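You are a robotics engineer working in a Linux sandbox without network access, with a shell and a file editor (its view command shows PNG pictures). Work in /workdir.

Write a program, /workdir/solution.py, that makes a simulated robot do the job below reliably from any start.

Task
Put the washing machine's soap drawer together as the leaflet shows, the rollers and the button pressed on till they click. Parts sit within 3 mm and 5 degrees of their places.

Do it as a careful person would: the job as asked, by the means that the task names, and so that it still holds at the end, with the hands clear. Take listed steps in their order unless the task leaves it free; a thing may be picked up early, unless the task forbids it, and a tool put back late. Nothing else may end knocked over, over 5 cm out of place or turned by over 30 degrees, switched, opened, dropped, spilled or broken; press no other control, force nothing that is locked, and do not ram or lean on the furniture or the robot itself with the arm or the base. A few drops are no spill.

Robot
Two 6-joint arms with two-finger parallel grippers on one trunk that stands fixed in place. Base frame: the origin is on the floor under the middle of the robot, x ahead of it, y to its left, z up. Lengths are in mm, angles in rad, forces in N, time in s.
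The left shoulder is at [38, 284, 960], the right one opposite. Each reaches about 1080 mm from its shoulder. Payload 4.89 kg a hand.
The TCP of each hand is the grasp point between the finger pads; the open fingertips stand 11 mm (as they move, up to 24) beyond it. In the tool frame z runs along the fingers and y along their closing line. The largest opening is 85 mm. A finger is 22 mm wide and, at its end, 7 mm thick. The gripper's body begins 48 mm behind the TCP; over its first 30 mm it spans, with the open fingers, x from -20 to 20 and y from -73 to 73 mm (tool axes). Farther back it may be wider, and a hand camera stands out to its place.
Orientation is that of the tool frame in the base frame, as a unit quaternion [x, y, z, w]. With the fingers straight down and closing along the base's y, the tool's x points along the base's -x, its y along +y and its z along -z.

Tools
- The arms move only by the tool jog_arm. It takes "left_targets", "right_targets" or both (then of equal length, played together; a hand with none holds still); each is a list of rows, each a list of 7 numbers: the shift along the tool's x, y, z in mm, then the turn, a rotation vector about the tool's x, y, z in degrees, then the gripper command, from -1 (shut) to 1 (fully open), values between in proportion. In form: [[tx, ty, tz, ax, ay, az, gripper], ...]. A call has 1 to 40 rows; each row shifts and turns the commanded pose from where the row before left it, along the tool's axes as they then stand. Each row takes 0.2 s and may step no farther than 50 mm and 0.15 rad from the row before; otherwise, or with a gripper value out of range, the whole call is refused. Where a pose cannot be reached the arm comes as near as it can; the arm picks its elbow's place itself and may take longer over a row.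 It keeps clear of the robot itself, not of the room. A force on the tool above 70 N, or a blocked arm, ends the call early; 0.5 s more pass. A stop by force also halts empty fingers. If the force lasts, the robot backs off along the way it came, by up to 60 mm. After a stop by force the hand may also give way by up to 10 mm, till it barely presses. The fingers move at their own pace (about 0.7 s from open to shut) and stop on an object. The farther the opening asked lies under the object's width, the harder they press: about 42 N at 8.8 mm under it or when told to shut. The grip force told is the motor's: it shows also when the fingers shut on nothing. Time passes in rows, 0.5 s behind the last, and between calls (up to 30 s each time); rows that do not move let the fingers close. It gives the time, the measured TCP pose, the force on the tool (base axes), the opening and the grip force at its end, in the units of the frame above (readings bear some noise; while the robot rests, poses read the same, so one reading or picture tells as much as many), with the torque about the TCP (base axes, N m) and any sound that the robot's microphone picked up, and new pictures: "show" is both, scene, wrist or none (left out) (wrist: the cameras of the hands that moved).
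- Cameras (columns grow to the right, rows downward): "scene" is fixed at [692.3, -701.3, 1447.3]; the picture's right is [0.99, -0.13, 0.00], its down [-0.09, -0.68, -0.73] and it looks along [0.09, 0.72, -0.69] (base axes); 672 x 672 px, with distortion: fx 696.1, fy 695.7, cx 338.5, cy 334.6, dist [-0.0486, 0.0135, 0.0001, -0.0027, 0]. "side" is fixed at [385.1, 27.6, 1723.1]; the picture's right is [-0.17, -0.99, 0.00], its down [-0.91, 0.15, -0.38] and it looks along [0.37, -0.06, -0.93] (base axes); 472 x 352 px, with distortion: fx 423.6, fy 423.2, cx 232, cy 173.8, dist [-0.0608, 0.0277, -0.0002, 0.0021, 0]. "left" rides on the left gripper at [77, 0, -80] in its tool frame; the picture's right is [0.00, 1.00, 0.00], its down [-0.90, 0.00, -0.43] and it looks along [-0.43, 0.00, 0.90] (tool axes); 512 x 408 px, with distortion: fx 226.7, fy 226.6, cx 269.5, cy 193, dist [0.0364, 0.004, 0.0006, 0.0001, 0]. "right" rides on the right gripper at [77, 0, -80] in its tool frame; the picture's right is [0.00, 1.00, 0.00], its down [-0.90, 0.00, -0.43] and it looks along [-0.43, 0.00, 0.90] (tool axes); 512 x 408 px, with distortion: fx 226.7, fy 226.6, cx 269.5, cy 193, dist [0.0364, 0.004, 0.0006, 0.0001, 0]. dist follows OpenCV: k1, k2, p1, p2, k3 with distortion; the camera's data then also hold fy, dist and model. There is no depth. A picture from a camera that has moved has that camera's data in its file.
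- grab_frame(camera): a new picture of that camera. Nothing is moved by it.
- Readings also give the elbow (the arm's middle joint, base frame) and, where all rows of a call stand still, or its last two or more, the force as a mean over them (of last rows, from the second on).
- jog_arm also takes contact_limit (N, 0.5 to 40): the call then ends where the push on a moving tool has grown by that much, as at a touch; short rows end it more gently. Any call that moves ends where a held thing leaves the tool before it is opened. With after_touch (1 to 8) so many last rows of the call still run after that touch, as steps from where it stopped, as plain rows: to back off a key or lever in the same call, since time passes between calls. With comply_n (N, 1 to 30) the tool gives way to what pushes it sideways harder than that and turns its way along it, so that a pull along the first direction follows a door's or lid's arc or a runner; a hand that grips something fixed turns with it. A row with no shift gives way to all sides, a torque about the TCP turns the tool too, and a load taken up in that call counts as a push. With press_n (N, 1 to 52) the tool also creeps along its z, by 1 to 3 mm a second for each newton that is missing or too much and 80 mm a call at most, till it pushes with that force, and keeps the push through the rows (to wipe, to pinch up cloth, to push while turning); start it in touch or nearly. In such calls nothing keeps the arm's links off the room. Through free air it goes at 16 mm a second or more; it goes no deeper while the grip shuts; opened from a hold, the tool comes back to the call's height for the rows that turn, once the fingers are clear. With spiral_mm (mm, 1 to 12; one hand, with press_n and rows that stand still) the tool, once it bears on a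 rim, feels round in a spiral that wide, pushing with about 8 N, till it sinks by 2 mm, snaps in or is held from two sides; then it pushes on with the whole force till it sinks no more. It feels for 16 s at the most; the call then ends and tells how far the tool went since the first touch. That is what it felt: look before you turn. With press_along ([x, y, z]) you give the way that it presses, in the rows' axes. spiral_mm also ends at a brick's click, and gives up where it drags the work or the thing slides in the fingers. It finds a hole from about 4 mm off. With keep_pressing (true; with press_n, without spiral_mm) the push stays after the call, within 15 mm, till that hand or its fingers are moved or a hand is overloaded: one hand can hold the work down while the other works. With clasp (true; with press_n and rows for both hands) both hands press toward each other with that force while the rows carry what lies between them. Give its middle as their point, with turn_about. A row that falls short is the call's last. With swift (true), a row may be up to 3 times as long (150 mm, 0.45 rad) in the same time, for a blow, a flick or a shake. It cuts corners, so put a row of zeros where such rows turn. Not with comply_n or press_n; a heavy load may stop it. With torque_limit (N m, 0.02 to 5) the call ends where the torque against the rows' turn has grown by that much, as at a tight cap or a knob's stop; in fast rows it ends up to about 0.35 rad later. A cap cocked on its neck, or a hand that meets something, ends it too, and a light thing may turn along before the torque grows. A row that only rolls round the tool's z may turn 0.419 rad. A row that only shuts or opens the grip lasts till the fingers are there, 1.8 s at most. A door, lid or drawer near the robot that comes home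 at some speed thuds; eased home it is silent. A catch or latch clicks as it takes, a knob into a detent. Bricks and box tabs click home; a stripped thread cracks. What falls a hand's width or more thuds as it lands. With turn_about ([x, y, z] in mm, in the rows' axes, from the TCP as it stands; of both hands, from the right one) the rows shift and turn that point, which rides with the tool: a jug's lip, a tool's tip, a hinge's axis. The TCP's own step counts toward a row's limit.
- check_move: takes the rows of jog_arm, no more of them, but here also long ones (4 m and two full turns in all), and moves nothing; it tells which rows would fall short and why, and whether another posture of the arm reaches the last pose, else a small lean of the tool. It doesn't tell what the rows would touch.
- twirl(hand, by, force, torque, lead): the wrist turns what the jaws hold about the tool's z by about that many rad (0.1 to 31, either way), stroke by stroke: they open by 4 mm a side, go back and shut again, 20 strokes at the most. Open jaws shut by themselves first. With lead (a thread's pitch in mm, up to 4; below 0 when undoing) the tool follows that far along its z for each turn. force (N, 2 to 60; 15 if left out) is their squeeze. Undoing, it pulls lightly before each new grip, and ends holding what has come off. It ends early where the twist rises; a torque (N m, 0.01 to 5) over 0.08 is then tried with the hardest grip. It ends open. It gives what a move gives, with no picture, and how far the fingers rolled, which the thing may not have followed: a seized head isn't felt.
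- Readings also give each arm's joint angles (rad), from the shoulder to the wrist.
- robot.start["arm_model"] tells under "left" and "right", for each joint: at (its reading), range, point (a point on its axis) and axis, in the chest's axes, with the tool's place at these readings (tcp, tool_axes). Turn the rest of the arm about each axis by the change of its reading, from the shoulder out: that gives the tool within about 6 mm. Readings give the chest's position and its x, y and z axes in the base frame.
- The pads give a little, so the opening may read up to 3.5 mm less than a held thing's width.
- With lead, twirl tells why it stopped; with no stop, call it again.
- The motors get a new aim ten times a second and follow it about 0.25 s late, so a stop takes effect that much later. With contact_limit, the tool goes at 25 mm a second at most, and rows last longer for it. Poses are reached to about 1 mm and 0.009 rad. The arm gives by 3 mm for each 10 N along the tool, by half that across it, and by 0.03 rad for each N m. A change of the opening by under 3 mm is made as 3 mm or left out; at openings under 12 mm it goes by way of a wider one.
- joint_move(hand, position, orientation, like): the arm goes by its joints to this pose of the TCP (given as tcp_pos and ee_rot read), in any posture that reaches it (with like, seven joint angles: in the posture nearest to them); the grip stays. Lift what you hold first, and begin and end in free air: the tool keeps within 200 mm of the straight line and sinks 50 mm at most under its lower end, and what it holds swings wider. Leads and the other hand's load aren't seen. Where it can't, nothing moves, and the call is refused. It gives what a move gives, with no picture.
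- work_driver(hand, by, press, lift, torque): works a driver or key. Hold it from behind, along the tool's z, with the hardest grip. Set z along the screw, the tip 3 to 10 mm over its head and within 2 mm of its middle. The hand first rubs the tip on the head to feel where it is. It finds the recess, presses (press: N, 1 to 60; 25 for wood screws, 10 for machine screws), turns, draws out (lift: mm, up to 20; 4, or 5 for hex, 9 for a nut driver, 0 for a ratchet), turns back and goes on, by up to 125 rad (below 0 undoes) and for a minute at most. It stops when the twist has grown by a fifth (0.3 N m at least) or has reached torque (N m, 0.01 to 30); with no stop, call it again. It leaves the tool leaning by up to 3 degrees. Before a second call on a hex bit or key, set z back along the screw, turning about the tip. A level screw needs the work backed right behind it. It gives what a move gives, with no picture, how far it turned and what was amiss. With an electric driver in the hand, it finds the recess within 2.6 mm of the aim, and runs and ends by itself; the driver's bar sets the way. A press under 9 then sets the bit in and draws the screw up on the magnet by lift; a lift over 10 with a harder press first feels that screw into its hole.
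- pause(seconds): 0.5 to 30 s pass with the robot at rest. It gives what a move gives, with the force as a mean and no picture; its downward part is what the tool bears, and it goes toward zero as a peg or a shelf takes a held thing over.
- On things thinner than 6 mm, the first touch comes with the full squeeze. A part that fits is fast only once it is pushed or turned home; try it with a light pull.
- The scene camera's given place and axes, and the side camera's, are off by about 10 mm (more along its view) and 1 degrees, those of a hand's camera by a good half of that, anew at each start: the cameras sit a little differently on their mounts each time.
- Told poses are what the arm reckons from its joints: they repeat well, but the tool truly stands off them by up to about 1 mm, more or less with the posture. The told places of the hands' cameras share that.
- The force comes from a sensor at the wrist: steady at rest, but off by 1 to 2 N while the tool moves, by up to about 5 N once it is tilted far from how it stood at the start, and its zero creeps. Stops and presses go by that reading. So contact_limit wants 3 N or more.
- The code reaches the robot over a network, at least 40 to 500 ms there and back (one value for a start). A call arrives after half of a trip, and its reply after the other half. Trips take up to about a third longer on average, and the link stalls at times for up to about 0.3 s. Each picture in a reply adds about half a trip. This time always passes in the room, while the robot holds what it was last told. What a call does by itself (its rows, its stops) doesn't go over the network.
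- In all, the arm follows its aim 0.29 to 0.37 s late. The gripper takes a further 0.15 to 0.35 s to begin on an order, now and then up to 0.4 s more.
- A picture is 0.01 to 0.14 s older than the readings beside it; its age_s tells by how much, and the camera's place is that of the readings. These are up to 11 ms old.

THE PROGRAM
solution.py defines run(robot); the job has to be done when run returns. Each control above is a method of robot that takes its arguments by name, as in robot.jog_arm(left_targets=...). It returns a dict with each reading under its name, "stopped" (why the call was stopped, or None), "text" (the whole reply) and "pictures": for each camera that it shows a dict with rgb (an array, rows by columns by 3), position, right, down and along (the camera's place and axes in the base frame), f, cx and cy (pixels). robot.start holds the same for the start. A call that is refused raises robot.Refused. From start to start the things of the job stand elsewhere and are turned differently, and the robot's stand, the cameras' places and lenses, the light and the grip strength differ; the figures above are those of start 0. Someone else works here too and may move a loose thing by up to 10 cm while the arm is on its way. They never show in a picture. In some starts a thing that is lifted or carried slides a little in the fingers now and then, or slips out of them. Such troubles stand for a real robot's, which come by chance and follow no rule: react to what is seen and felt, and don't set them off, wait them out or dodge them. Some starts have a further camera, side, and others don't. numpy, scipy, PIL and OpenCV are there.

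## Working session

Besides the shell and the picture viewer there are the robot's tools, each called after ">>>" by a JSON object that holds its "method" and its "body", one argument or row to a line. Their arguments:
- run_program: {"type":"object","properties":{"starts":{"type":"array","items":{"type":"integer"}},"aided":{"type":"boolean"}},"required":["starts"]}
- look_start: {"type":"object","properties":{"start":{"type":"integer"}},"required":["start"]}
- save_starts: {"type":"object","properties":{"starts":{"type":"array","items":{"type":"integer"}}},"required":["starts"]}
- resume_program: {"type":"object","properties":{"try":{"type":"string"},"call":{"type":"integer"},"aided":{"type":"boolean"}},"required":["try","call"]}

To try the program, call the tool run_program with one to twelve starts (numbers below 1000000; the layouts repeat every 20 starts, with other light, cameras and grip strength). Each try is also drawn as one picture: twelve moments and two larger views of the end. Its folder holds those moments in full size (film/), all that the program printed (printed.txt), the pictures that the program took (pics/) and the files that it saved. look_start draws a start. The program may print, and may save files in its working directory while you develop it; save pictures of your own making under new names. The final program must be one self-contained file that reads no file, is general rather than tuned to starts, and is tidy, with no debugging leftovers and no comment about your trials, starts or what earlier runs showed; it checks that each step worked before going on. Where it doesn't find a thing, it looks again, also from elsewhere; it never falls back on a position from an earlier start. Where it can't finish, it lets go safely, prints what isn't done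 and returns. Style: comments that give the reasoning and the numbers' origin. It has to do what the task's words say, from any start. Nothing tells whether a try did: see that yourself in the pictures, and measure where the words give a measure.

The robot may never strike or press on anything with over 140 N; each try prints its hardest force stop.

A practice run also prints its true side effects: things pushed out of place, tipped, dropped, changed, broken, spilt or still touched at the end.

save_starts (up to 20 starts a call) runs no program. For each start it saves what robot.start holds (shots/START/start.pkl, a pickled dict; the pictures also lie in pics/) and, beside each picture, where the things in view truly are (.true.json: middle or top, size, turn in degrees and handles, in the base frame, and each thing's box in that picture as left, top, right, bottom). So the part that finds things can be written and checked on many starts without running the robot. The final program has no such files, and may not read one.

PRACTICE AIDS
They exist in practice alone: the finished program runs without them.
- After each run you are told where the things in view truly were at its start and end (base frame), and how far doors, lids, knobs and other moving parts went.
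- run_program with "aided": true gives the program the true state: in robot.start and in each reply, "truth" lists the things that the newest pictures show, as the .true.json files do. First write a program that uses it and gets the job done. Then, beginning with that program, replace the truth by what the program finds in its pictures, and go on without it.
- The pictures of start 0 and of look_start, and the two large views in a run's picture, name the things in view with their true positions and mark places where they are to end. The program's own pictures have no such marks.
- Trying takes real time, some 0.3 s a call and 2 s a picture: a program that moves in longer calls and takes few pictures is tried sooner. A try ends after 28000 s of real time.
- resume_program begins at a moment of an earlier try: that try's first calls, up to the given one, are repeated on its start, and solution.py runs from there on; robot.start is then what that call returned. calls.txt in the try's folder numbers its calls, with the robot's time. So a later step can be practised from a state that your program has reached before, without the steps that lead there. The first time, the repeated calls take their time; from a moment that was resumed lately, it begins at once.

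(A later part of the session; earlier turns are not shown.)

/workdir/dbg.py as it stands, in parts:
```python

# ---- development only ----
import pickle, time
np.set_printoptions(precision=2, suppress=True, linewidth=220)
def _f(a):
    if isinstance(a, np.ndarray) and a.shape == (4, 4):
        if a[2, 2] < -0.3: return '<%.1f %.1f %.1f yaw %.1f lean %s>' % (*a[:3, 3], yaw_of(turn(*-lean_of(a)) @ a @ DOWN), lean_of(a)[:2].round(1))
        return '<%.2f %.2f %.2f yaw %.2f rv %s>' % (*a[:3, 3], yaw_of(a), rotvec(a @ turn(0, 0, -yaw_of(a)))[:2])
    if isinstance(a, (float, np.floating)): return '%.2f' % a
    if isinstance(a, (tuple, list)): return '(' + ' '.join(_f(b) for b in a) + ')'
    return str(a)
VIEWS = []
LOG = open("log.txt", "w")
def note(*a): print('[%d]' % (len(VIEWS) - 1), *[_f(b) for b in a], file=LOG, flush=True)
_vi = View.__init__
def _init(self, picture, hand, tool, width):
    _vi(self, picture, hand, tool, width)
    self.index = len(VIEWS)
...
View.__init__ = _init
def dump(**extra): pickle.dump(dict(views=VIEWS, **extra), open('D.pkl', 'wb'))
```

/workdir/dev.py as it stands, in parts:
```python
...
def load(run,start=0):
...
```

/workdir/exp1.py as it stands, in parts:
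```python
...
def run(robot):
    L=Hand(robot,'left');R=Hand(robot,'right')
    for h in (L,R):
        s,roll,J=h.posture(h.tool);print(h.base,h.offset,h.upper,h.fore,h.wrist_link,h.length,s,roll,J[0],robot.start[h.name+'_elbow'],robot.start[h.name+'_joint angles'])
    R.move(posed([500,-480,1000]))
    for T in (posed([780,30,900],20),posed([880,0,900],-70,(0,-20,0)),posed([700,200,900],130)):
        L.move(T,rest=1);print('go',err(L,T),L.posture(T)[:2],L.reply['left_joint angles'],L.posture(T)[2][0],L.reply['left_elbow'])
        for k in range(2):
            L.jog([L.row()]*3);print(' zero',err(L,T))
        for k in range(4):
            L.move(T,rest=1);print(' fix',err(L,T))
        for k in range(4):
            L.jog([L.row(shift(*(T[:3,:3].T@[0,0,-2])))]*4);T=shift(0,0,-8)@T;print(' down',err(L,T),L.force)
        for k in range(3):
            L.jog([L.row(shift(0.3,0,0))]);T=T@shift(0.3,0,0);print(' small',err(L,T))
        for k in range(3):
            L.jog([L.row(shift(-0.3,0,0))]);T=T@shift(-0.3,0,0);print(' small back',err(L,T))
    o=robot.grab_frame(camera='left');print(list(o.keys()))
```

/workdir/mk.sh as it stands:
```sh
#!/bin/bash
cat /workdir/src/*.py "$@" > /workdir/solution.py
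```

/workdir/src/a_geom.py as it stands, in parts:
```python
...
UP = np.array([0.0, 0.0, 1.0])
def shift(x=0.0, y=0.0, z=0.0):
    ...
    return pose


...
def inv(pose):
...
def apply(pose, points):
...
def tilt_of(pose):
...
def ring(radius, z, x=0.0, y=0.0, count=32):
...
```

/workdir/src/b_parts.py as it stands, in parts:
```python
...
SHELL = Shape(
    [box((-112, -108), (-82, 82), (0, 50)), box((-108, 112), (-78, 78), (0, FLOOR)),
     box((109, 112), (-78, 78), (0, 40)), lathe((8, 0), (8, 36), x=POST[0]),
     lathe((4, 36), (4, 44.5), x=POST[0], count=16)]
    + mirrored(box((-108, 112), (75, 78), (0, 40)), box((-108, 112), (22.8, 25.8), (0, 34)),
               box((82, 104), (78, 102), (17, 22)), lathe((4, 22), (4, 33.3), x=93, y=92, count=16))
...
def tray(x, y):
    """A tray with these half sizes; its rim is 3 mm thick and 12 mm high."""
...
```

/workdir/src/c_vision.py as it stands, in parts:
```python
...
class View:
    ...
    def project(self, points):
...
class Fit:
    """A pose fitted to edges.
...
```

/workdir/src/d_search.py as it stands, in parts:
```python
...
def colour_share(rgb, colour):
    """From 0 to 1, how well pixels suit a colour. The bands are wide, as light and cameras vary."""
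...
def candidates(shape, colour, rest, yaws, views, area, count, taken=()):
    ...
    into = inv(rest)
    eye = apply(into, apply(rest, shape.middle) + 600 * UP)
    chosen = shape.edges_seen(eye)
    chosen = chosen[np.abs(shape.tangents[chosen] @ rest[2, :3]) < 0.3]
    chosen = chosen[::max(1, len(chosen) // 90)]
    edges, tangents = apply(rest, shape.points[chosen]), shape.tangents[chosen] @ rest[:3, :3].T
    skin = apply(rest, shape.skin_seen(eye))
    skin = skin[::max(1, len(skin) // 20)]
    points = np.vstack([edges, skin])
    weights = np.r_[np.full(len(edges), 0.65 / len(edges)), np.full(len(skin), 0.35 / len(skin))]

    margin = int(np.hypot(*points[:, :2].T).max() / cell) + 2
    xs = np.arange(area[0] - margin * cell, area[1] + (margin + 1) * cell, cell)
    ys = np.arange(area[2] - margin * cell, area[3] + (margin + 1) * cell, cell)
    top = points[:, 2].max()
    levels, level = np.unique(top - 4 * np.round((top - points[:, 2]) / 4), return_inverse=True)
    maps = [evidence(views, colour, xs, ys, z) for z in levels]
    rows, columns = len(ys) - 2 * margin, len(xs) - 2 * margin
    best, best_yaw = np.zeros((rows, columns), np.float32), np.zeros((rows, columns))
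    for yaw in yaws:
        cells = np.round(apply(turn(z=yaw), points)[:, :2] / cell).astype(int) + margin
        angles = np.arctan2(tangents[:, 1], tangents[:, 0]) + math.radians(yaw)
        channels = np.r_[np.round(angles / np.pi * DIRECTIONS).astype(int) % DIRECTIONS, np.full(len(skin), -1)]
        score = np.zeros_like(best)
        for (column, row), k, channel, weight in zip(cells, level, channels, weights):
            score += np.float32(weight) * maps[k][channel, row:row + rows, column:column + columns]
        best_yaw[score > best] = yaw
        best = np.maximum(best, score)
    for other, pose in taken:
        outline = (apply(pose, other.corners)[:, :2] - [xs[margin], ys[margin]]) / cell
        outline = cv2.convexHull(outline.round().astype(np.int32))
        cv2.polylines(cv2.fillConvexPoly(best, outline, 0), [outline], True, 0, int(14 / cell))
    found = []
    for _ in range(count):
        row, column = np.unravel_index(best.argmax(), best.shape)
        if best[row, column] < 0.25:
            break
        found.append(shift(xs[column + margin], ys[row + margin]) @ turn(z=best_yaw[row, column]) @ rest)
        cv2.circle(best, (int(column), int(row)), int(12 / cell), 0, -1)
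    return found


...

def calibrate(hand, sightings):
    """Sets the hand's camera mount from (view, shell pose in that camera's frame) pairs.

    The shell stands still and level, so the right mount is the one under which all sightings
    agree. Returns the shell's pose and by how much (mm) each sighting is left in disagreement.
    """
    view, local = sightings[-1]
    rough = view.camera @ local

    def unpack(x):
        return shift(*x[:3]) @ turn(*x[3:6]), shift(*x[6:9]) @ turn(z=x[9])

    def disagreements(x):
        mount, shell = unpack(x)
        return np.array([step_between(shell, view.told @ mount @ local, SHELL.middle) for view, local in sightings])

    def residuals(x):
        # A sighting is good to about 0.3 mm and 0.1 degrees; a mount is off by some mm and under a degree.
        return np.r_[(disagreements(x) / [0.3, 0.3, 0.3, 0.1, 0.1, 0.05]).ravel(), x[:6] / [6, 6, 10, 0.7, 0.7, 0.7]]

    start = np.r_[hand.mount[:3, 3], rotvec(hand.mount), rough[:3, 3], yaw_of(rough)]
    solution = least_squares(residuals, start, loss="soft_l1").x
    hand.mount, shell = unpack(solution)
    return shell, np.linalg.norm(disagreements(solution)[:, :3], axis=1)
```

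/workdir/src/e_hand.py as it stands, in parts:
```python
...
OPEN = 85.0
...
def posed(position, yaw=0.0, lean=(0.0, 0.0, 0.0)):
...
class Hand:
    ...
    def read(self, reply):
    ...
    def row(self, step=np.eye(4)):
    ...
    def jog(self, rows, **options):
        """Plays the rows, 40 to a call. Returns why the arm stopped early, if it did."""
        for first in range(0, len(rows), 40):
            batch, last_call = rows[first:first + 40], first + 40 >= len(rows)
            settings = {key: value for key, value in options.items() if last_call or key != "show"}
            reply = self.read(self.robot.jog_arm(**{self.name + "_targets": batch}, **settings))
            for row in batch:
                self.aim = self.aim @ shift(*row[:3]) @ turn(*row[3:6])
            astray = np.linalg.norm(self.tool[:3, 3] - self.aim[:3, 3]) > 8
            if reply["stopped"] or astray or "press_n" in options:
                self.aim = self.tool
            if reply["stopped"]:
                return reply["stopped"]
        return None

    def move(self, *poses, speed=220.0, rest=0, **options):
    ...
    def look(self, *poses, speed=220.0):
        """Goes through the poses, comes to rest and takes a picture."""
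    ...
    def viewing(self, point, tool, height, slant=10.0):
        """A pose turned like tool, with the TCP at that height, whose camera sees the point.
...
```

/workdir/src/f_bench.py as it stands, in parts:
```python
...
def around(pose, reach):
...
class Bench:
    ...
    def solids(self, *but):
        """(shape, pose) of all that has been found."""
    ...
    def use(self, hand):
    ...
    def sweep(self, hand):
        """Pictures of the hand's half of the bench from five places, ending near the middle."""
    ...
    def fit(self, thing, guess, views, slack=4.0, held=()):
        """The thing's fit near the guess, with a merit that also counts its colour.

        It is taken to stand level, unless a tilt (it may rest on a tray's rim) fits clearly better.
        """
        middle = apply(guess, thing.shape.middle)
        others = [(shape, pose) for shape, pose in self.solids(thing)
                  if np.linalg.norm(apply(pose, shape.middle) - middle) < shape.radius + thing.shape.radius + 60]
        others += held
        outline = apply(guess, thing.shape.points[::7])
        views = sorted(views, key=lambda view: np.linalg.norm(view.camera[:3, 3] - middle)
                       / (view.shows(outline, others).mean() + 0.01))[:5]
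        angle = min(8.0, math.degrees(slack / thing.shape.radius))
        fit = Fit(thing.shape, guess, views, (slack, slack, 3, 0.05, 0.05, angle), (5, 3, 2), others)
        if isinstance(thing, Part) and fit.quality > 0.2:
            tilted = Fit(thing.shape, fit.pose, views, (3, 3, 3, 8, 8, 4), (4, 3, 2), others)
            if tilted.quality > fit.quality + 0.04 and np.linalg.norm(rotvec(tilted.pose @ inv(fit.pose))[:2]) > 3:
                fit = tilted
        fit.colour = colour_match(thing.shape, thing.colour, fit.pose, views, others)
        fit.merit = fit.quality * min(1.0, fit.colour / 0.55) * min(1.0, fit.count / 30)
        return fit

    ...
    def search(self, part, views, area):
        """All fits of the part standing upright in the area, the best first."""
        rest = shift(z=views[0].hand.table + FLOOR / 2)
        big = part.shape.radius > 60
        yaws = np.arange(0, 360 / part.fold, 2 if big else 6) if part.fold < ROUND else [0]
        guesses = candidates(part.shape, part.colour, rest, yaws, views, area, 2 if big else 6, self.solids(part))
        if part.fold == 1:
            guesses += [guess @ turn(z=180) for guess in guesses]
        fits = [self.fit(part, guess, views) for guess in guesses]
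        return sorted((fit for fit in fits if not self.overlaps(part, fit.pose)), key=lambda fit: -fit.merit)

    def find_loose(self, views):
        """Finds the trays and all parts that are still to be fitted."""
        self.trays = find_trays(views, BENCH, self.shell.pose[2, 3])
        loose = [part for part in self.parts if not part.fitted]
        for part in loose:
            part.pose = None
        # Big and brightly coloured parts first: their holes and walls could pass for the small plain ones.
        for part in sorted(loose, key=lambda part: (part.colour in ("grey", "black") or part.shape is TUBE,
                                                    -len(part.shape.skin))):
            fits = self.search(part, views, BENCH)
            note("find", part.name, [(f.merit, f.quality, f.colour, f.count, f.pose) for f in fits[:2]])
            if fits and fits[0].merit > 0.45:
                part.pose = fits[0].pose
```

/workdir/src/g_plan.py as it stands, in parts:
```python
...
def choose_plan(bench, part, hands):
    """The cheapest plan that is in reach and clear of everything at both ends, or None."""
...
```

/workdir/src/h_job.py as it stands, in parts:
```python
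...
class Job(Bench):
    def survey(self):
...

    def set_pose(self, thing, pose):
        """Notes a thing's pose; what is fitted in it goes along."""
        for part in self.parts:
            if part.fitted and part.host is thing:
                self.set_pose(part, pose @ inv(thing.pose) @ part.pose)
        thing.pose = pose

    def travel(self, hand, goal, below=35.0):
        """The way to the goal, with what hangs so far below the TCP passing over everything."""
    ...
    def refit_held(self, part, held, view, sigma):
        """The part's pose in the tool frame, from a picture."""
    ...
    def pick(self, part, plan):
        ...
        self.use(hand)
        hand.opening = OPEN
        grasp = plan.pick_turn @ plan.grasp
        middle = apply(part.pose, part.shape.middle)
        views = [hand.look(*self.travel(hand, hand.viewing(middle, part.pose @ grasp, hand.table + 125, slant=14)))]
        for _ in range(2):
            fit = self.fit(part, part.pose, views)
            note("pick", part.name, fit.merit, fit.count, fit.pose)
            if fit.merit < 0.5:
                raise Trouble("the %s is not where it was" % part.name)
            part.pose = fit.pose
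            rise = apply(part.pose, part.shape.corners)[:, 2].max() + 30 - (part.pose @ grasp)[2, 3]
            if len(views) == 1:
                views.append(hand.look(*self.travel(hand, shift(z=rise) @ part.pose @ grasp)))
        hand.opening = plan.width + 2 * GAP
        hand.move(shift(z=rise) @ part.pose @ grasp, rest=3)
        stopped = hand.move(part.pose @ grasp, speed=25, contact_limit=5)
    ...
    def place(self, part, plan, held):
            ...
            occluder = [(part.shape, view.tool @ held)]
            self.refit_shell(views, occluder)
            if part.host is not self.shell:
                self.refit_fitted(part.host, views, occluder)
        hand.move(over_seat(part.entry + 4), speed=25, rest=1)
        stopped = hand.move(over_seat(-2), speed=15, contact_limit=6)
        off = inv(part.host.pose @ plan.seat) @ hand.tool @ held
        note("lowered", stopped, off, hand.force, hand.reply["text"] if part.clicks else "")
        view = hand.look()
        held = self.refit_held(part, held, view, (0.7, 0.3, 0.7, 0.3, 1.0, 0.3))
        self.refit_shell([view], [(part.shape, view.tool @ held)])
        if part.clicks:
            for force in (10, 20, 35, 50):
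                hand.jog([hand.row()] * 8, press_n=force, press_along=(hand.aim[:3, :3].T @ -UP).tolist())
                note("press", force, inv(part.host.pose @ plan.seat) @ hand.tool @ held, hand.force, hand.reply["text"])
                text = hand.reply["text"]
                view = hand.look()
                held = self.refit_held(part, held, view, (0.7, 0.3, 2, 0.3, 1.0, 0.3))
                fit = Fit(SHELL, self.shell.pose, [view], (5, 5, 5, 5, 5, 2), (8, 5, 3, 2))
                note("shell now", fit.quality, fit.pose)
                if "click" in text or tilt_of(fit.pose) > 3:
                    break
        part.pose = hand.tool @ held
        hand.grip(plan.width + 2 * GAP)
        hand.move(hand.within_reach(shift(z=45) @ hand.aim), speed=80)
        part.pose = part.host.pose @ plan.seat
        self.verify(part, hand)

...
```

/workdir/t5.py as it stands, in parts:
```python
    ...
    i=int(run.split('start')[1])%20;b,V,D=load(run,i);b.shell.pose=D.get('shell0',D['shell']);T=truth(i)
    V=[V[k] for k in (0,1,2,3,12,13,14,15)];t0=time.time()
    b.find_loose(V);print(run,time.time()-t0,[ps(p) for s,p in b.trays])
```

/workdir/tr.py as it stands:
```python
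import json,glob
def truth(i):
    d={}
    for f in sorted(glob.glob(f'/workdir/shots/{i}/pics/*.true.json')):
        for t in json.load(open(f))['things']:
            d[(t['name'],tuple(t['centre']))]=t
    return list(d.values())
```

```bash
cd /workdir && python - <<'EOF'
s=open('src/d_search.py').read()
s=s.replace('''    points = np.vstack([edges, skin])
    weights = np.r_[np.full(len(edges), 0.65 / len(edges)), np.full(len(skin), 0.35 / len(skin))]
''','''    # The colour should stop at the outline, so it counts against a match a little way outside.
    corners, outward = apply(rest, shape.corners), ring(1, 0, count=16)
    outside = corners[(corners @ outward.T).argmax(0)] + 9 * outward
    outside[:, 2] = corners[:, 2].max()
    points = np.vstack([edges, skin, outside])
    weights = np.concatenate([np.full(len(group), share / len(group))
                              for group, share in ((edges, 0.65), (skin, 0.35), (outside, -0.35))])
''')
s=s.replace("np.full(len(skin), -1)]","np.full(len(points) - len(edges), -1)]")
s=s.replace("best[row, column] < 0.25","best[row, column] < 0.15")
s=s.replace('''def calibrate(''','''def surround_match(shape, colour, pose, views):
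    """How much of the ground just outside the shape's outline has the colour too."""
    shares = [np.zeros(1)]
    for view in views:
        outline = cv2.convexHull(view.project(apply(pose, shape.corners)).round().astype(np.int32))
        band = cv2.polylines(np.zeros(view.rgb.shape[:2], np.uint8), [outline], True, 1, 13)
        cv2.polylines(cv2.fillConvexPoly(band, outline, 0), [outline], True, 0, 5)
        if band.any():
            shares.append(colour_share(view.rgb[band > 0], colour))
    return float(np.concatenate(shares).mean())


def calibrate(''')
open('src/d_search.py','w').write(s)
s=open('src/f_bench.py').read()
s=s.replace('''        fit.merit = fit.quality * min(1.0, fit.colour / 0.55) * min(1.0, fit.count / 30)
''','''        fit.merit = (fit.quality * min(1.0, fit.colour / 0.55) * min(1.0, fit.count / 30)
                     * (1 - 0.5 * surround_match(thing.shape, thing.colour, fit.pose, views)))
''')
s=s.replace("2 if big else 6, self.solids(part))","2 if big else 8, self.solids(part))")
open('src/f_bench.py','w').write(s)
s=open('src/e_hand.py').read()
s=s.replace('''            astray = np.linalg.norm(self.tool[:3, 3] - self.aim[:3, 3]) > 8
''','''            astray = np.linalg.norm(self.tool[:3, 3] - self.aim[:3, 3]) > 8 + np.linalg.norm(self.force)
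''')
open('src/e_hand.py','w').write(s)
EOF
sed -i 's/V=\[V\[k\] for k in (0,1,2,3,12,13,14,15)\]/V=[V[k] for k in ((0,1,2,3,12,13,14,15) if run[:3]=="006" else (0,1,2,3,4,13,14,15,16,17))]/' t5.py; python t5.py 007_start12 006_start9 006_start1 006_start15
```

```text
pink insert         | 0.94 q0.95 c0.95 n1420 insert [-0.  1.  0.] y0 t0 | 0.47 q0.52 c0.78 n1409 insert [-7.  6.  0.] y90 t0
blue insert         | 0.92 q0.92 c0.96 n1860 insert [-1.  1. -0.] y0 t0 | 0.41 q0.45 c0.84 n1759 insert [-1.  9. -1.] y179 t4
panel               | 0.62 q0.79 c0.98 n1427  panel [-0.  1. -0.] y-0 t0 | 0.61 q0.78 c0.98 n1427  panel [-0.  1. -0.] y-0 t0
flap                | 0.80 q0.80 c0.84 n717 d flap [ 0. -0. -0.] y-0 t0 | 0.35 q0.36 c0.74 n667 d flap [-1. 10. -0.] y-4 t0
pink cover          | 0.83 q0.83 c0.93 n803  cover [-1.  1.  0.] y-0 t0 | 0.39 q0.44 c0.80 n771  cover [-9.  2. -0.] y-0 t0
blue cover          | 0.90 q0.90 c0.96 n818  cover [-0.  0.  0.] y0 t0 | 0.44 q0.48 c0.77 n890  cover [ 6. -5.  0.] y90 t0
button              | 0.77 q0.77 c0.69 n276 button [ 0.  1. -0.] y-8 t0 | 0.00 q0.43 c0.00 n293 roller [-2. -1. -2.] y-7 t0
comb                | 0.78 q0.79 c0.54 n813 h comb [ 0.  0. -0.] y-1 t0 | 0.42 q0.51 c0.89 n214 roller [-113.  -41.   16.] y-8 t0
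pink insert's tube  | 0.68 q0.82 c0.99 n385 n tube [-0.  1. -0.] y-5 t0 | 0.66 q0.79 c0.98 n354 n tube [-1.  0. -0.] y-8 t0
blue insert's tube  | 0.66 q0.79 c0.98 n354 n tube [-1.  0. -0.] y-8 t0 | 0.33 q0.53 c0.67 n491 insert [203. -99.   8.] y-4 t0
left roller         | 0.77 q0.77 c0.78 n298 roller [0. 0. 0.] y-9 t4 | 0.75 q0.75 c0.79 n348 roller [ 0. -0.  0.] y-7 t0
right roller        | 0.75 q0.75 c0.79 n348 roller [ 0. -0.  0.] y-7 t0 | 0.39 q0.53 c0.47 n380 insert [ 173. -101.  -11.] y-3 t14
007_start12 27.835301399230957 ['(735.93 258.92 739.66) yaw 4.09 rv [0. 0.]', '(751.96 -233.30 739.66) yaw 7.70 rv [0. 0.]']
pink insert         | 0.95 q0.95 c0.95 n1504 insert [0. 2. 0.] y-179 t0 | 0.51 q0.52 c0.85 n1557 insert [-5.  5.  0.] y179 t0
blue insert         | 0.87 q0.87 c0.95 n1930 insert [ 0.  1. -0.] y-179 t0 | 0.43 q0.44 c0.81 n1930 insert [-9.  2. -0.] y1 t0
panel               | 0.60 q0.69 c0.99 n1192  panel [ 0.  1. -1.] y0 t0 | 0.45 q0.52 c0.96 n1805  panel [-9.  0. -1.] y-180 t0
flap                | 0.87 q0.87 c0.73 n616 d flap [ 0. -0. -1.] y1 t0 | 0.30 q0.36 c0.50 n515 d flap [-1. 13. -7.] y20 t0
pink cover          | 0.84 q0.84 c0.92 n735  cover [0. 1. 1.] y0 t9 | 0.40 q0.45 c0.75 n720  cover [13.  3.  1.] y0 t9
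blue cover          | 0.87 q0.87 c0.98 n863  cover [-0.  1.  0.] y-180 t0 | 0.38 q0.42 c0.74 n850  cover [-13.   2.  -0.] y0 t0
button              | 0.78 q0.78 c0.73 n354 button [ 0.  1. -0.] y-2 t0 | 0.00 q0.47 c0.00 n367 roller [ 1.  3. -0.] y-2 t3
comb                | 0.70 q0.81 c0.86 n773 h comb [ 1. -0. -1.] y1 t0 | 0.46 q0.55 c0.72 n161 n tube [-81.   2.  -2.] y7 t4
pink insert's tube  | 0.70 q0.82 c1.00 n547 n tube [-0.  1.  0.] y4 t0 | 0.67 q0.83 c0.99 n600 n tube [ 0.  1. -0.] y5 t0
blue insert's tube  | 0.67 q0.83 c0.99 n600 n tube [ 0.  1. -0.] y5 t0 | 0.28 q0.42 c1.00 n277 n tube [-87.  35.  -9.] y6 t0
left roller         | 0.71 q0.71 c0.88 n460 roller [0. 1. 0.] y0 t0 | 0.68 q0.68 c0.89 n352 roller [-0.  1. -0.] y-2 t0
right roller        | 0.68 q0.68 c0.89 n352 roller [-0.  1. -0.] y-2 t0 | 0.32 q0.36 c0.77 n203 insert [ -4.  39. -16.] y26 t0
006_start9 27.065484523773193 ['(825.63 220.04 739.50) yaw 83.37 rv [0. 0.]', '(875.38 -279.46 739.50) yaw 2.29 rv [0. 0.]']
pink insert         | 0.91 q0.91 c0.74 n720 insert [1. 0. 1.] y0 t0 | 0.52 q0.53 c0.71 n720 insert [2. 6. 2.] y1 t0
blue insert         | 0.89 q0.89 c0.87 n1839 insert [ 1. -1.  1.] y0 t0 | 0.36 q0.38 c0.77 n1829 insert [-8. -0.  1.] y0 t0
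panel               | 0.64 q0.73 c0.92 n1579  panel [ 0.  0. -0.] y0 t0 | 0.46 q0.52 c0.86 n2128  panel [-8.  7. -0.] y-180 t0
flap                | 0.92 q0.93 c0.54 n538 d flap [ 0. -0. -0.] y-0 t0 | 0.00 q0.57 c0.00 n256 n tube [-32.  26.  -5.] y-1 t0
pink cover          | 0.71 q0.86 c0.46 n710  cover [ 1. -0.  1.] y-180 t0 | 0.28 q0.40 c0.39 n707  cover [ 5. -8.  1.] y-90 t0
blue cover          | 0.87 q0.87 c0.84 n743  cover [ 1. -0.  1.] y-0 t0 | 0.35 q0.39 c0.69 n724  cover [-12.  -0.   1.] y-0 t0
button              | 0.79 q0.79 c0.56 n253 button [1. 0. 0.] y2 t0 | 0.52 q0.60 c0.49 n237 button [ 0. -4.  7.] y5 t3
comb                | 0.84 q0.87 c0.65 n659 h comb [-0. -1. -0.] y180 t0 | 0.00 q0.56 c0.00 n285 button [-47.  -3.  18.] y3 t0
pink insert's tube  | 0.73 q0.79 c0.93 n160 n tube [1. 0. 1.] y-1 t0 | 0.71 q0.84 c0.95 n277 n tube [1. 0. 0.] y0 t0
blue insert's tube  | 0.71 q0.84 c0.95 n277 n tube [1. 0. 0.] y0 t0 | 0.41 q0.46 c0.53 n306 roller [-1. 14. 17.] y6 t6
left roller         | 0.83 q0.86 c0.89 n303 roller [ 1. -0.  1.] y4 t0 | 0.71 q0.72 c0.60 n203 roller [-0. -0.  1.] y4 t0
right roller        | 0.71 q0.72 c0.60 n203 roller [-0. -0.  1.] y4 t0 | 0.39 q0.50 c0.47 n311 insert [184. -43. -13.] y-0 t13
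006_start1 25.778377771377563 ['(751.00 260.00 739.90) yaw 90.00 rv [0. 0.]', '(754.53 -230.76 739.90) yaw 86.53 rv [0. 0.]']
pink insert         | 0.91 q0.91 c0.97 n902 insert [ 0. -0.  1.] y-0 t0 | 0.43 q0.45 c0.87 n908 insert [ 3.  7. -0.] y0 t5
blue insert         | 0.82 q0.82 c0.94 n1444 insert [ 0. -0.  1.] y-0 t0 | 0.38 q0.40 c0.82 n1445 insert [-9.  0.  1.] y-0 t0
panel               | 0.54 q0.76 c0.98 n1658  panel [ 1.  0. -1.] y-0 t0 | 0.36 q0.54 c0.96 n2110  panel [-8. -0. -1.] y180 t0
flap                | 0.82 q0.82 c0.77 n795 d flap [ 0.  1. -0.] y-1 t0 | 0.02 q0.38 c0.03 n277 insert [31. 27.  3.] y-1 t8
pink cover          | 0.74 q0.74 c0.82 n575  cover [-0.  0.  0.] y1 t0 | 0.46 q0.49 c0.73 n580  cover [-9. -7.  1.] y2 t10
blue cover          | 0.85 q0.85 c0.95 n647  cover [0. 0. 1.] y0 t0 | 0.32 q0.35 c0.73 n652  cover [14.  0.  1.] y180 t0
button              | 0.77 q0.77 c0.93 n171 button [0. 1. 1.] y-4 t0 | 0.24 q0.27 c0.56 n188 button [-1. -9. -1.] y-3 t0
comb                | 0.64 q0.69 c0.90 n743 h comb [-0.  0. -1.] y-0 t0 | 0.30 q0.58 c0.30 n302 n tube [-32. -16.  -2.] y1 t0
pink insert's tube  | 0.76 q0.84 c1.00 n277 n tube [ 0.  0. -1.] y-1 t0 | 0.58 q0.75 c0.97 n216 n tube [ 0. -0.  0.] y2 t0
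blue insert's tube  | 0.58 q0.75 c0.97 n216 n tube [ 0. -0.  0.] y2 t0 | 0.25 q0.41 c0.97 n590  shell [183.  41.   6.] y-2 t4
left roller         | 0.74 q0.74 c0.92 n187 roller [-1.  1.  1.] y-4 t0 | 0.67 q0.67 c0.94 n189 roller [ 0.  1. -0.] y-3 t0
right roller        | 0.67 q0.67 c0.94 n189 roller [ 0.  1. -0.] y-3 t0 | 0.30 q0.39 c0.47 n341  shell [198.  70. -13.] y0 t0
006_start15 26.198679208755493 ['(749.00 361.00 739.83) yaw 90.00 rv [0. 0.]', '(744.26 -121.99 739.83) yaw 2.49 rv [0. 0.]']
```

```bash
cd /workdir && cat >> dbg.py <<'EOF'
class Counting:
    def __init__(s, robot): s._r = robot; s.n = 0; s.start = robot.start; s.Refused = robot.Refused
    def __getattr__(s, name):
        f = getattr(s._r, name)
        def call(*a, **k):
            s.n += 1; return f(*a, **k)
        return call
STATES = {}
def checkpoint(b, tag):
    n = b.hands[0].robot.n
    STATES[n] = dict(tag=tag, hands=[{k: getattr(h, k) for k in ('mount', 'table', 'aim', 'opening')} for h in b.hands], shell=b.shell.pose,
                     parts=[(p.pose, p.fitted) for p in b.parts], trays=b.trays)
    STATES[n]['trays'] = [(s.corners.max(0)[:2], p) for s, p in b.trays]
    note('checkpoint', n, tag); pickle.dump(STATES, open('S.pkl', 'wb'))
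def restore(b, run, n):
    s = pickle.load(open('/workdir/runs/%s/S.pkl' % run, 'rb'))[n]
    for h, d in zip(b.hands, s['hands']): h.__dict__.update(d)
    b.shell.pose = s['shell']; b.trays = [(tray(*c), p) for c, p in s['trays']]
    for p, (pose, f) in zip(b.parts, s['parts']): p.pose, p.fitted = pose, f
    b.hands[0].robot.n = n
EOF
python - <<'EOF'
s=open('src/h_job.py').read()
a=s.index('        view = hand.look()\n        held = self.refit_held(part, held, view, (0.7, 0.3, 0.7');b=s.index('        part.pose = hand.tool @ held')
s=s[:a]+'''        down = (hand.aim[:3, :3].T @ -UP).tolist()
        for k in range(40):
            hand.move(shift(z=-2) @ hand.aim, speed=12, rest=1)
            off = inv(part.host.pose @ plan.seat) @ hand.tool @ held
            note("  step", off, hand.force, hand.reply["stopped"], [l for l in hand.reply["text"].split("\\n") if not l.startswith(("left", "right", "chest", "clock"))])
            if hand.force[2] > (45 if off[2, 3] > 0.5 else 30) or "click" in hand.reply["text"] or off[2, 3] < -4:
                break
            if part.clicks and k % 3 == 2:
                view = hand.look()
                fit = Fit(SHELL, self.shell.pose, [view], (5, 5, 5, 5, 5, 2), (8, 5, 3, 2))
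                note("shell now", fit.quality, fit.pose)
                if tilt_of(fit.pose) > 4:
                    break
        hand.move(hand.tool, speed=20)
        view = hand.look()
        held = self.refit_held(part, held, view, (0.7, 0.3, 2, 0.3, 2.0, 0.3))
        note("end", inv(part.host.pose @ plan.seat) @ hand.tool @ held)
'''+s[b:]
open('src/h_job.py','w').write(s)
s=open('src/f_bench.py').read()
s=s.replace("fits[0].merit > 0.45","fits[0].merit > 0.35")
open('src/f_bench.py','w').write(s)
EOF
sed -i 's/if fit.merit < 0.5:/if fit.merit < 0.4:/' src/h_job.py
cat > exp3.py <<'EOF'
RESUME=None
def run(robot):
    b=Job(Counting(robot));s0=None
    try:
        if RESUME: restore(b,*RESUME)
        else: b.survey()
        s0=b.shell.pose
        for p in b.parts:
            if p.fitted: continue
            checkpoint(b,p.name)
            plan=choose_plan(b,p,b.hands);note('=====',p.name,plan.hand.name,plan.cost,plan.grasp)
            b.place(p,plan,b.pick(p,plan))
    except Trouble as e: print('TROUBLE',e)
    finally:
        dump(mounts={h.name:h.mount for h in b.hands},shell=b.shell.pose,shell0=s0)
EOF
./mk.sh dbg.py exp3.py
```

```text
(no output)
```

>>> {"method": "run_program", "body": {
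  "starts": [12]
}}

```text
start 12: the program ran to its end; ended at 137 s after 31 calls; force stops 0; side effects: none; picture: runs/010_start12/film.png
truly, at the start (base frame, mm): soap drawer shell middle [729.0, 17.0, 765.0], turned -91.0 degrees; blue softener insert middle [814.0, 219.0, 766.0], turned -86.0 degrees; white siphon tube middle [656.0, 208.0, 774.0], turned -86.0 degrees; blue softener cover middle [726.0, 213.0, 750.0], turned -86.0 degrees; pink bleach insert middle [807.0, 309.0, 766.0], turned -86.0 degrees; white siphon tube middle [650.0, 298.0, 774.0], turned -86.0 degrees; pink bleach cover middle [731.0, 322.0, 750.0], turned -4.0 degrees; blue liquid flap middle [759.0, -283.0, 772.0], turned -82.0 degrees; grey prewash comb middle [746.0, -184.0, 772.0], turned -82.0 degrees; white front panel middle [821.0, -225.0, 778.0], turned -82.0 degrees; black guide roller middle [685.0, -182.0, 751.0], turned -82.0 degrees; black guide roller middle [701.0, -301.0, 751.0], turned -82.0 degrees; orange release button middle [693.0, -242.0, 752.0], turned -82.0 degrees; panel tray middle [753.0, -234.0, 749.0], turned -82.0 degrees; cup tray middle [737.0, 259.0, 746.0], turned -86.0 degrees
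truly, at the end (base frame, mm): soap drawer shell middle [729.0, 17.0, 765.0], turned -91.0 degrees; blue softener insert middle [814.0, 219.0, 766.0], turned -86.0 degrees; white siphon tube middle [656.0, 208.0, 774.0], turned -86.0 degrees; blue softener cover middle [726.0, 213.0, 750.0], turned -86.0 degrees; pink bleach insert middle [811.0, 272.0, 766.0], turned -86.0 degrees; white siphon tube middle [650.0, 298.0, 774.0], turned -86.0 degrees; pink bleach cover middle [731.0, 322.0, 750.0], turned -4.0 degrees; blue liquid flap middle [759.0, -283.0, 772.0], turned -82.0 degrees; grey prewash comb middle [746.0, -184.0, 772.0], turned -82.0 degrees; white front panel middle [821.0, -225.0, 778.0], turned -82.0 degrees; black guide roller middle [685.0, -182.0, 751.0], turned -82.0 degrees; black guide roller middle [701.0, -301.0, 751.0], turned -82.0 degrees; orange release button middle [693.0, -242.0, 752.0], turned -82.0 degrees; cup tray middle [737.0, 259.0, 746.0], turned -86.0 degrees; soap drawer leaflet middle [1061.0, 13.0, 873.0], turned -96.0 degrees; panel tray middle [753.0, -234.0, 749.0], turned -82.0 degrees
TROUBLE the pink insert is not where it was
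```

```bash
cd /workdir; grep -v "find\|calib" runs/010_start12/log.txt | sed 's/stopped in row.*tool got/STOP/; s/ None \[\]//; s/ None ()//' | cut -c1-200 | grep -v "pick \|gripped\|lifted\|down \| shell 0\.[789]"
```

```text
[25] checkpoint 28 pink insert
[25] ===== pink insert left 1.28 <-0.0 0.0 55.8 yaw 0.0 lean [ 0. -0.]>
```

```bash
cd /workdir && python - <<'EOF'
s=open('src/h_job.py').read()
s=s.replace('''    def set_pose(''','''    def look_round(self, hand, point, height=210.0):
        """Three pictures of the point from different sides."""
        self.use(hand)
        return [hand.look(*self.travel(hand, hand.viewing(point, posed(point, yaw, (0, -10, 0)), hand.table + height, 4)))
                for yaw in (-55 * hand.side, 0, 55 * hand.side)]

    def look_for(self, part, near):
        """Looks for a loose part round the place where it was last, then all over the bench."""
        hand = min(self.hands, key=lambda hand: np.linalg.norm(near[:2, 3] - hand.base[:2]))
        hand.opening = OPEN
        fits = self.search(part, self.look_round(hand, near[:3, 3]), around(near, 130))
        note("look for", part.name, [(f.merit, f.quality, f.colour, f.count, f.pose) for f in fits[:2]])
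        if fits and fits[0].merit > 0.5:
            part.pose = fits[0].pose
        else:
            self.find_loose([view for hand in self.hands for view in self.sweep(hand)])

    def set_pose(''')
open('src/h_job.py','w').write(s)
s=open('exp3.py').read()
s=s.replace('''            plan=choose_plan(b,p,b.hands);note('=====',p.name,plan.hand.name,plan.cost,plan.grasp)
            b.place(p,plan,b.pick(p,plan))
''','''            for k in range(3):
                plan=choose_plan(b,p,b.hands);note('=====',p.name,plan.hand.name,plan.cost,plan.grasp)
                near=p.pose
                try: held=b.pick(p,plan);break
                except Trouble as e: note('TROUBLE',e);b.look_for(p,near)
            b.place(p,plan,held)
''')
open('exp3.py','w').write(s)
EOF
sed -i 's/^RESUME=None/RESUME=("010_start12",28)/' exp3.py; ./mk.sh dbg.py exp3.py; cat > lg.sh <<'EOF'
#!/bin/bash
sed 's/stopped in row.*tool got/STOP/; s/ None \[\]//; s/ None ()//' /workdir/runs/$1*/log.txt | cut -c1-${2:-200}
EOF
chmod +x lg.sh; tail -4 runs/010_start12/calls.txt
```

```text
28 96.8 s jog_arm
29 131.4 s jog_arm
30 134.5 s jog_arm
31 136.5 s jog_arm
```

>>> {"method": "resume_program", "body": {
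  "try": "010_start12",
  "call": 28
}}

```text
start 12: the program ran to its end; ended at 754 s after 350 calls; force stops 0; side effects: none; picture: runs/011_start12/film.png
truly, at the start (base frame, mm): soap drawer shell middle [729.0, 17.0, 765.0], turned -91.0 degrees; blue softener insert middle [814.0, 219.0, 766.0], turned -86.0 degrees; white siphon tube middle [656.0, 208.0, 774.0], turned -86.0 degrees; blue softener cover middle [726.0, 213.0, 750.0], turned -86.0 degrees; pink bleach insert middle [807.0, 309.0, 766.0], turned -86.0 degrees; white siphon tube middle [650.0, 298.0, 774.0], turned -86.0 degrees; pink bleach cover middle [731.0, 322.0, 750.0], turned -4.0 degrees; blue liquid flap middle [759.0, -283.0, 772.0], turned -82.0 degrees; grey prewash comb middle [746.0, -184.0, 772.0], turned -82.0 degrees; white front panel middle [821.0, -225.0, 778.0], turned -82.0 degrees; black guide roller middle [685.0, -182.0, 751.0], turned -82.0 degrees; black guide roller middle [701.0, -301.0, 751.0], turned -82.0 degrees; orange release button middle [693.0, -242.0, 752.0], turned -82.0 degrees; panel tray middle [753.0, -234.0, 749.0], turned -82.0 degrees; cup tray middle [737.0, 259.0, 746.0], turned -86.0 degrees
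truly, at the end (base frame, mm): soap drawer shell middle [734.0, 19.0, 765.0], turned -90.0 degrees; blue softener insert middle [684.0, 18.0, 766.0], turned -90.0 degrees; white siphon tube middle [771.0, 18.0, 780.0], turned -96.0 degrees; blue softener cover middle [685.0, 18.0, 788.0], turned -90.0 degrees; pink bleach insert middle [771.0, 18.0, 766.0], turned -90.0 degrees; white siphon tube middle [685.0, 18.0, 780.0], turned -101.0 degrees; pink bleach cover middle [771.0, 18.0, 788.0], turned -90.0 degrees; blue liquid flap middle [766.0, 70.0, 772.0], turned 90.0 degrees; grey prewash comb middle [716.0, -32.0, 772.0], turned -90.0 degrees; white front panel middle [620.0, 19.0, 774.0], turned -90.0 degrees; black guide roller middle [827.0, -73.0, 770.0], turned -14.0 degrees; black guide roller middle [827.0, 111.0, 770.0], turned -133.0 degrees; orange release button middle [824.0, 19.0, 784.0], turned -76.0 degrees; cup tray middle [737.0, 259.0, 746.0], turned -86.0 degrees; panel tray middle [753.0, -234.0, 749.0], turned -82.0 degrees; soap drawer leaflet middle [1061.0, 13.0, 873.0], turned -96.0 degrees
```

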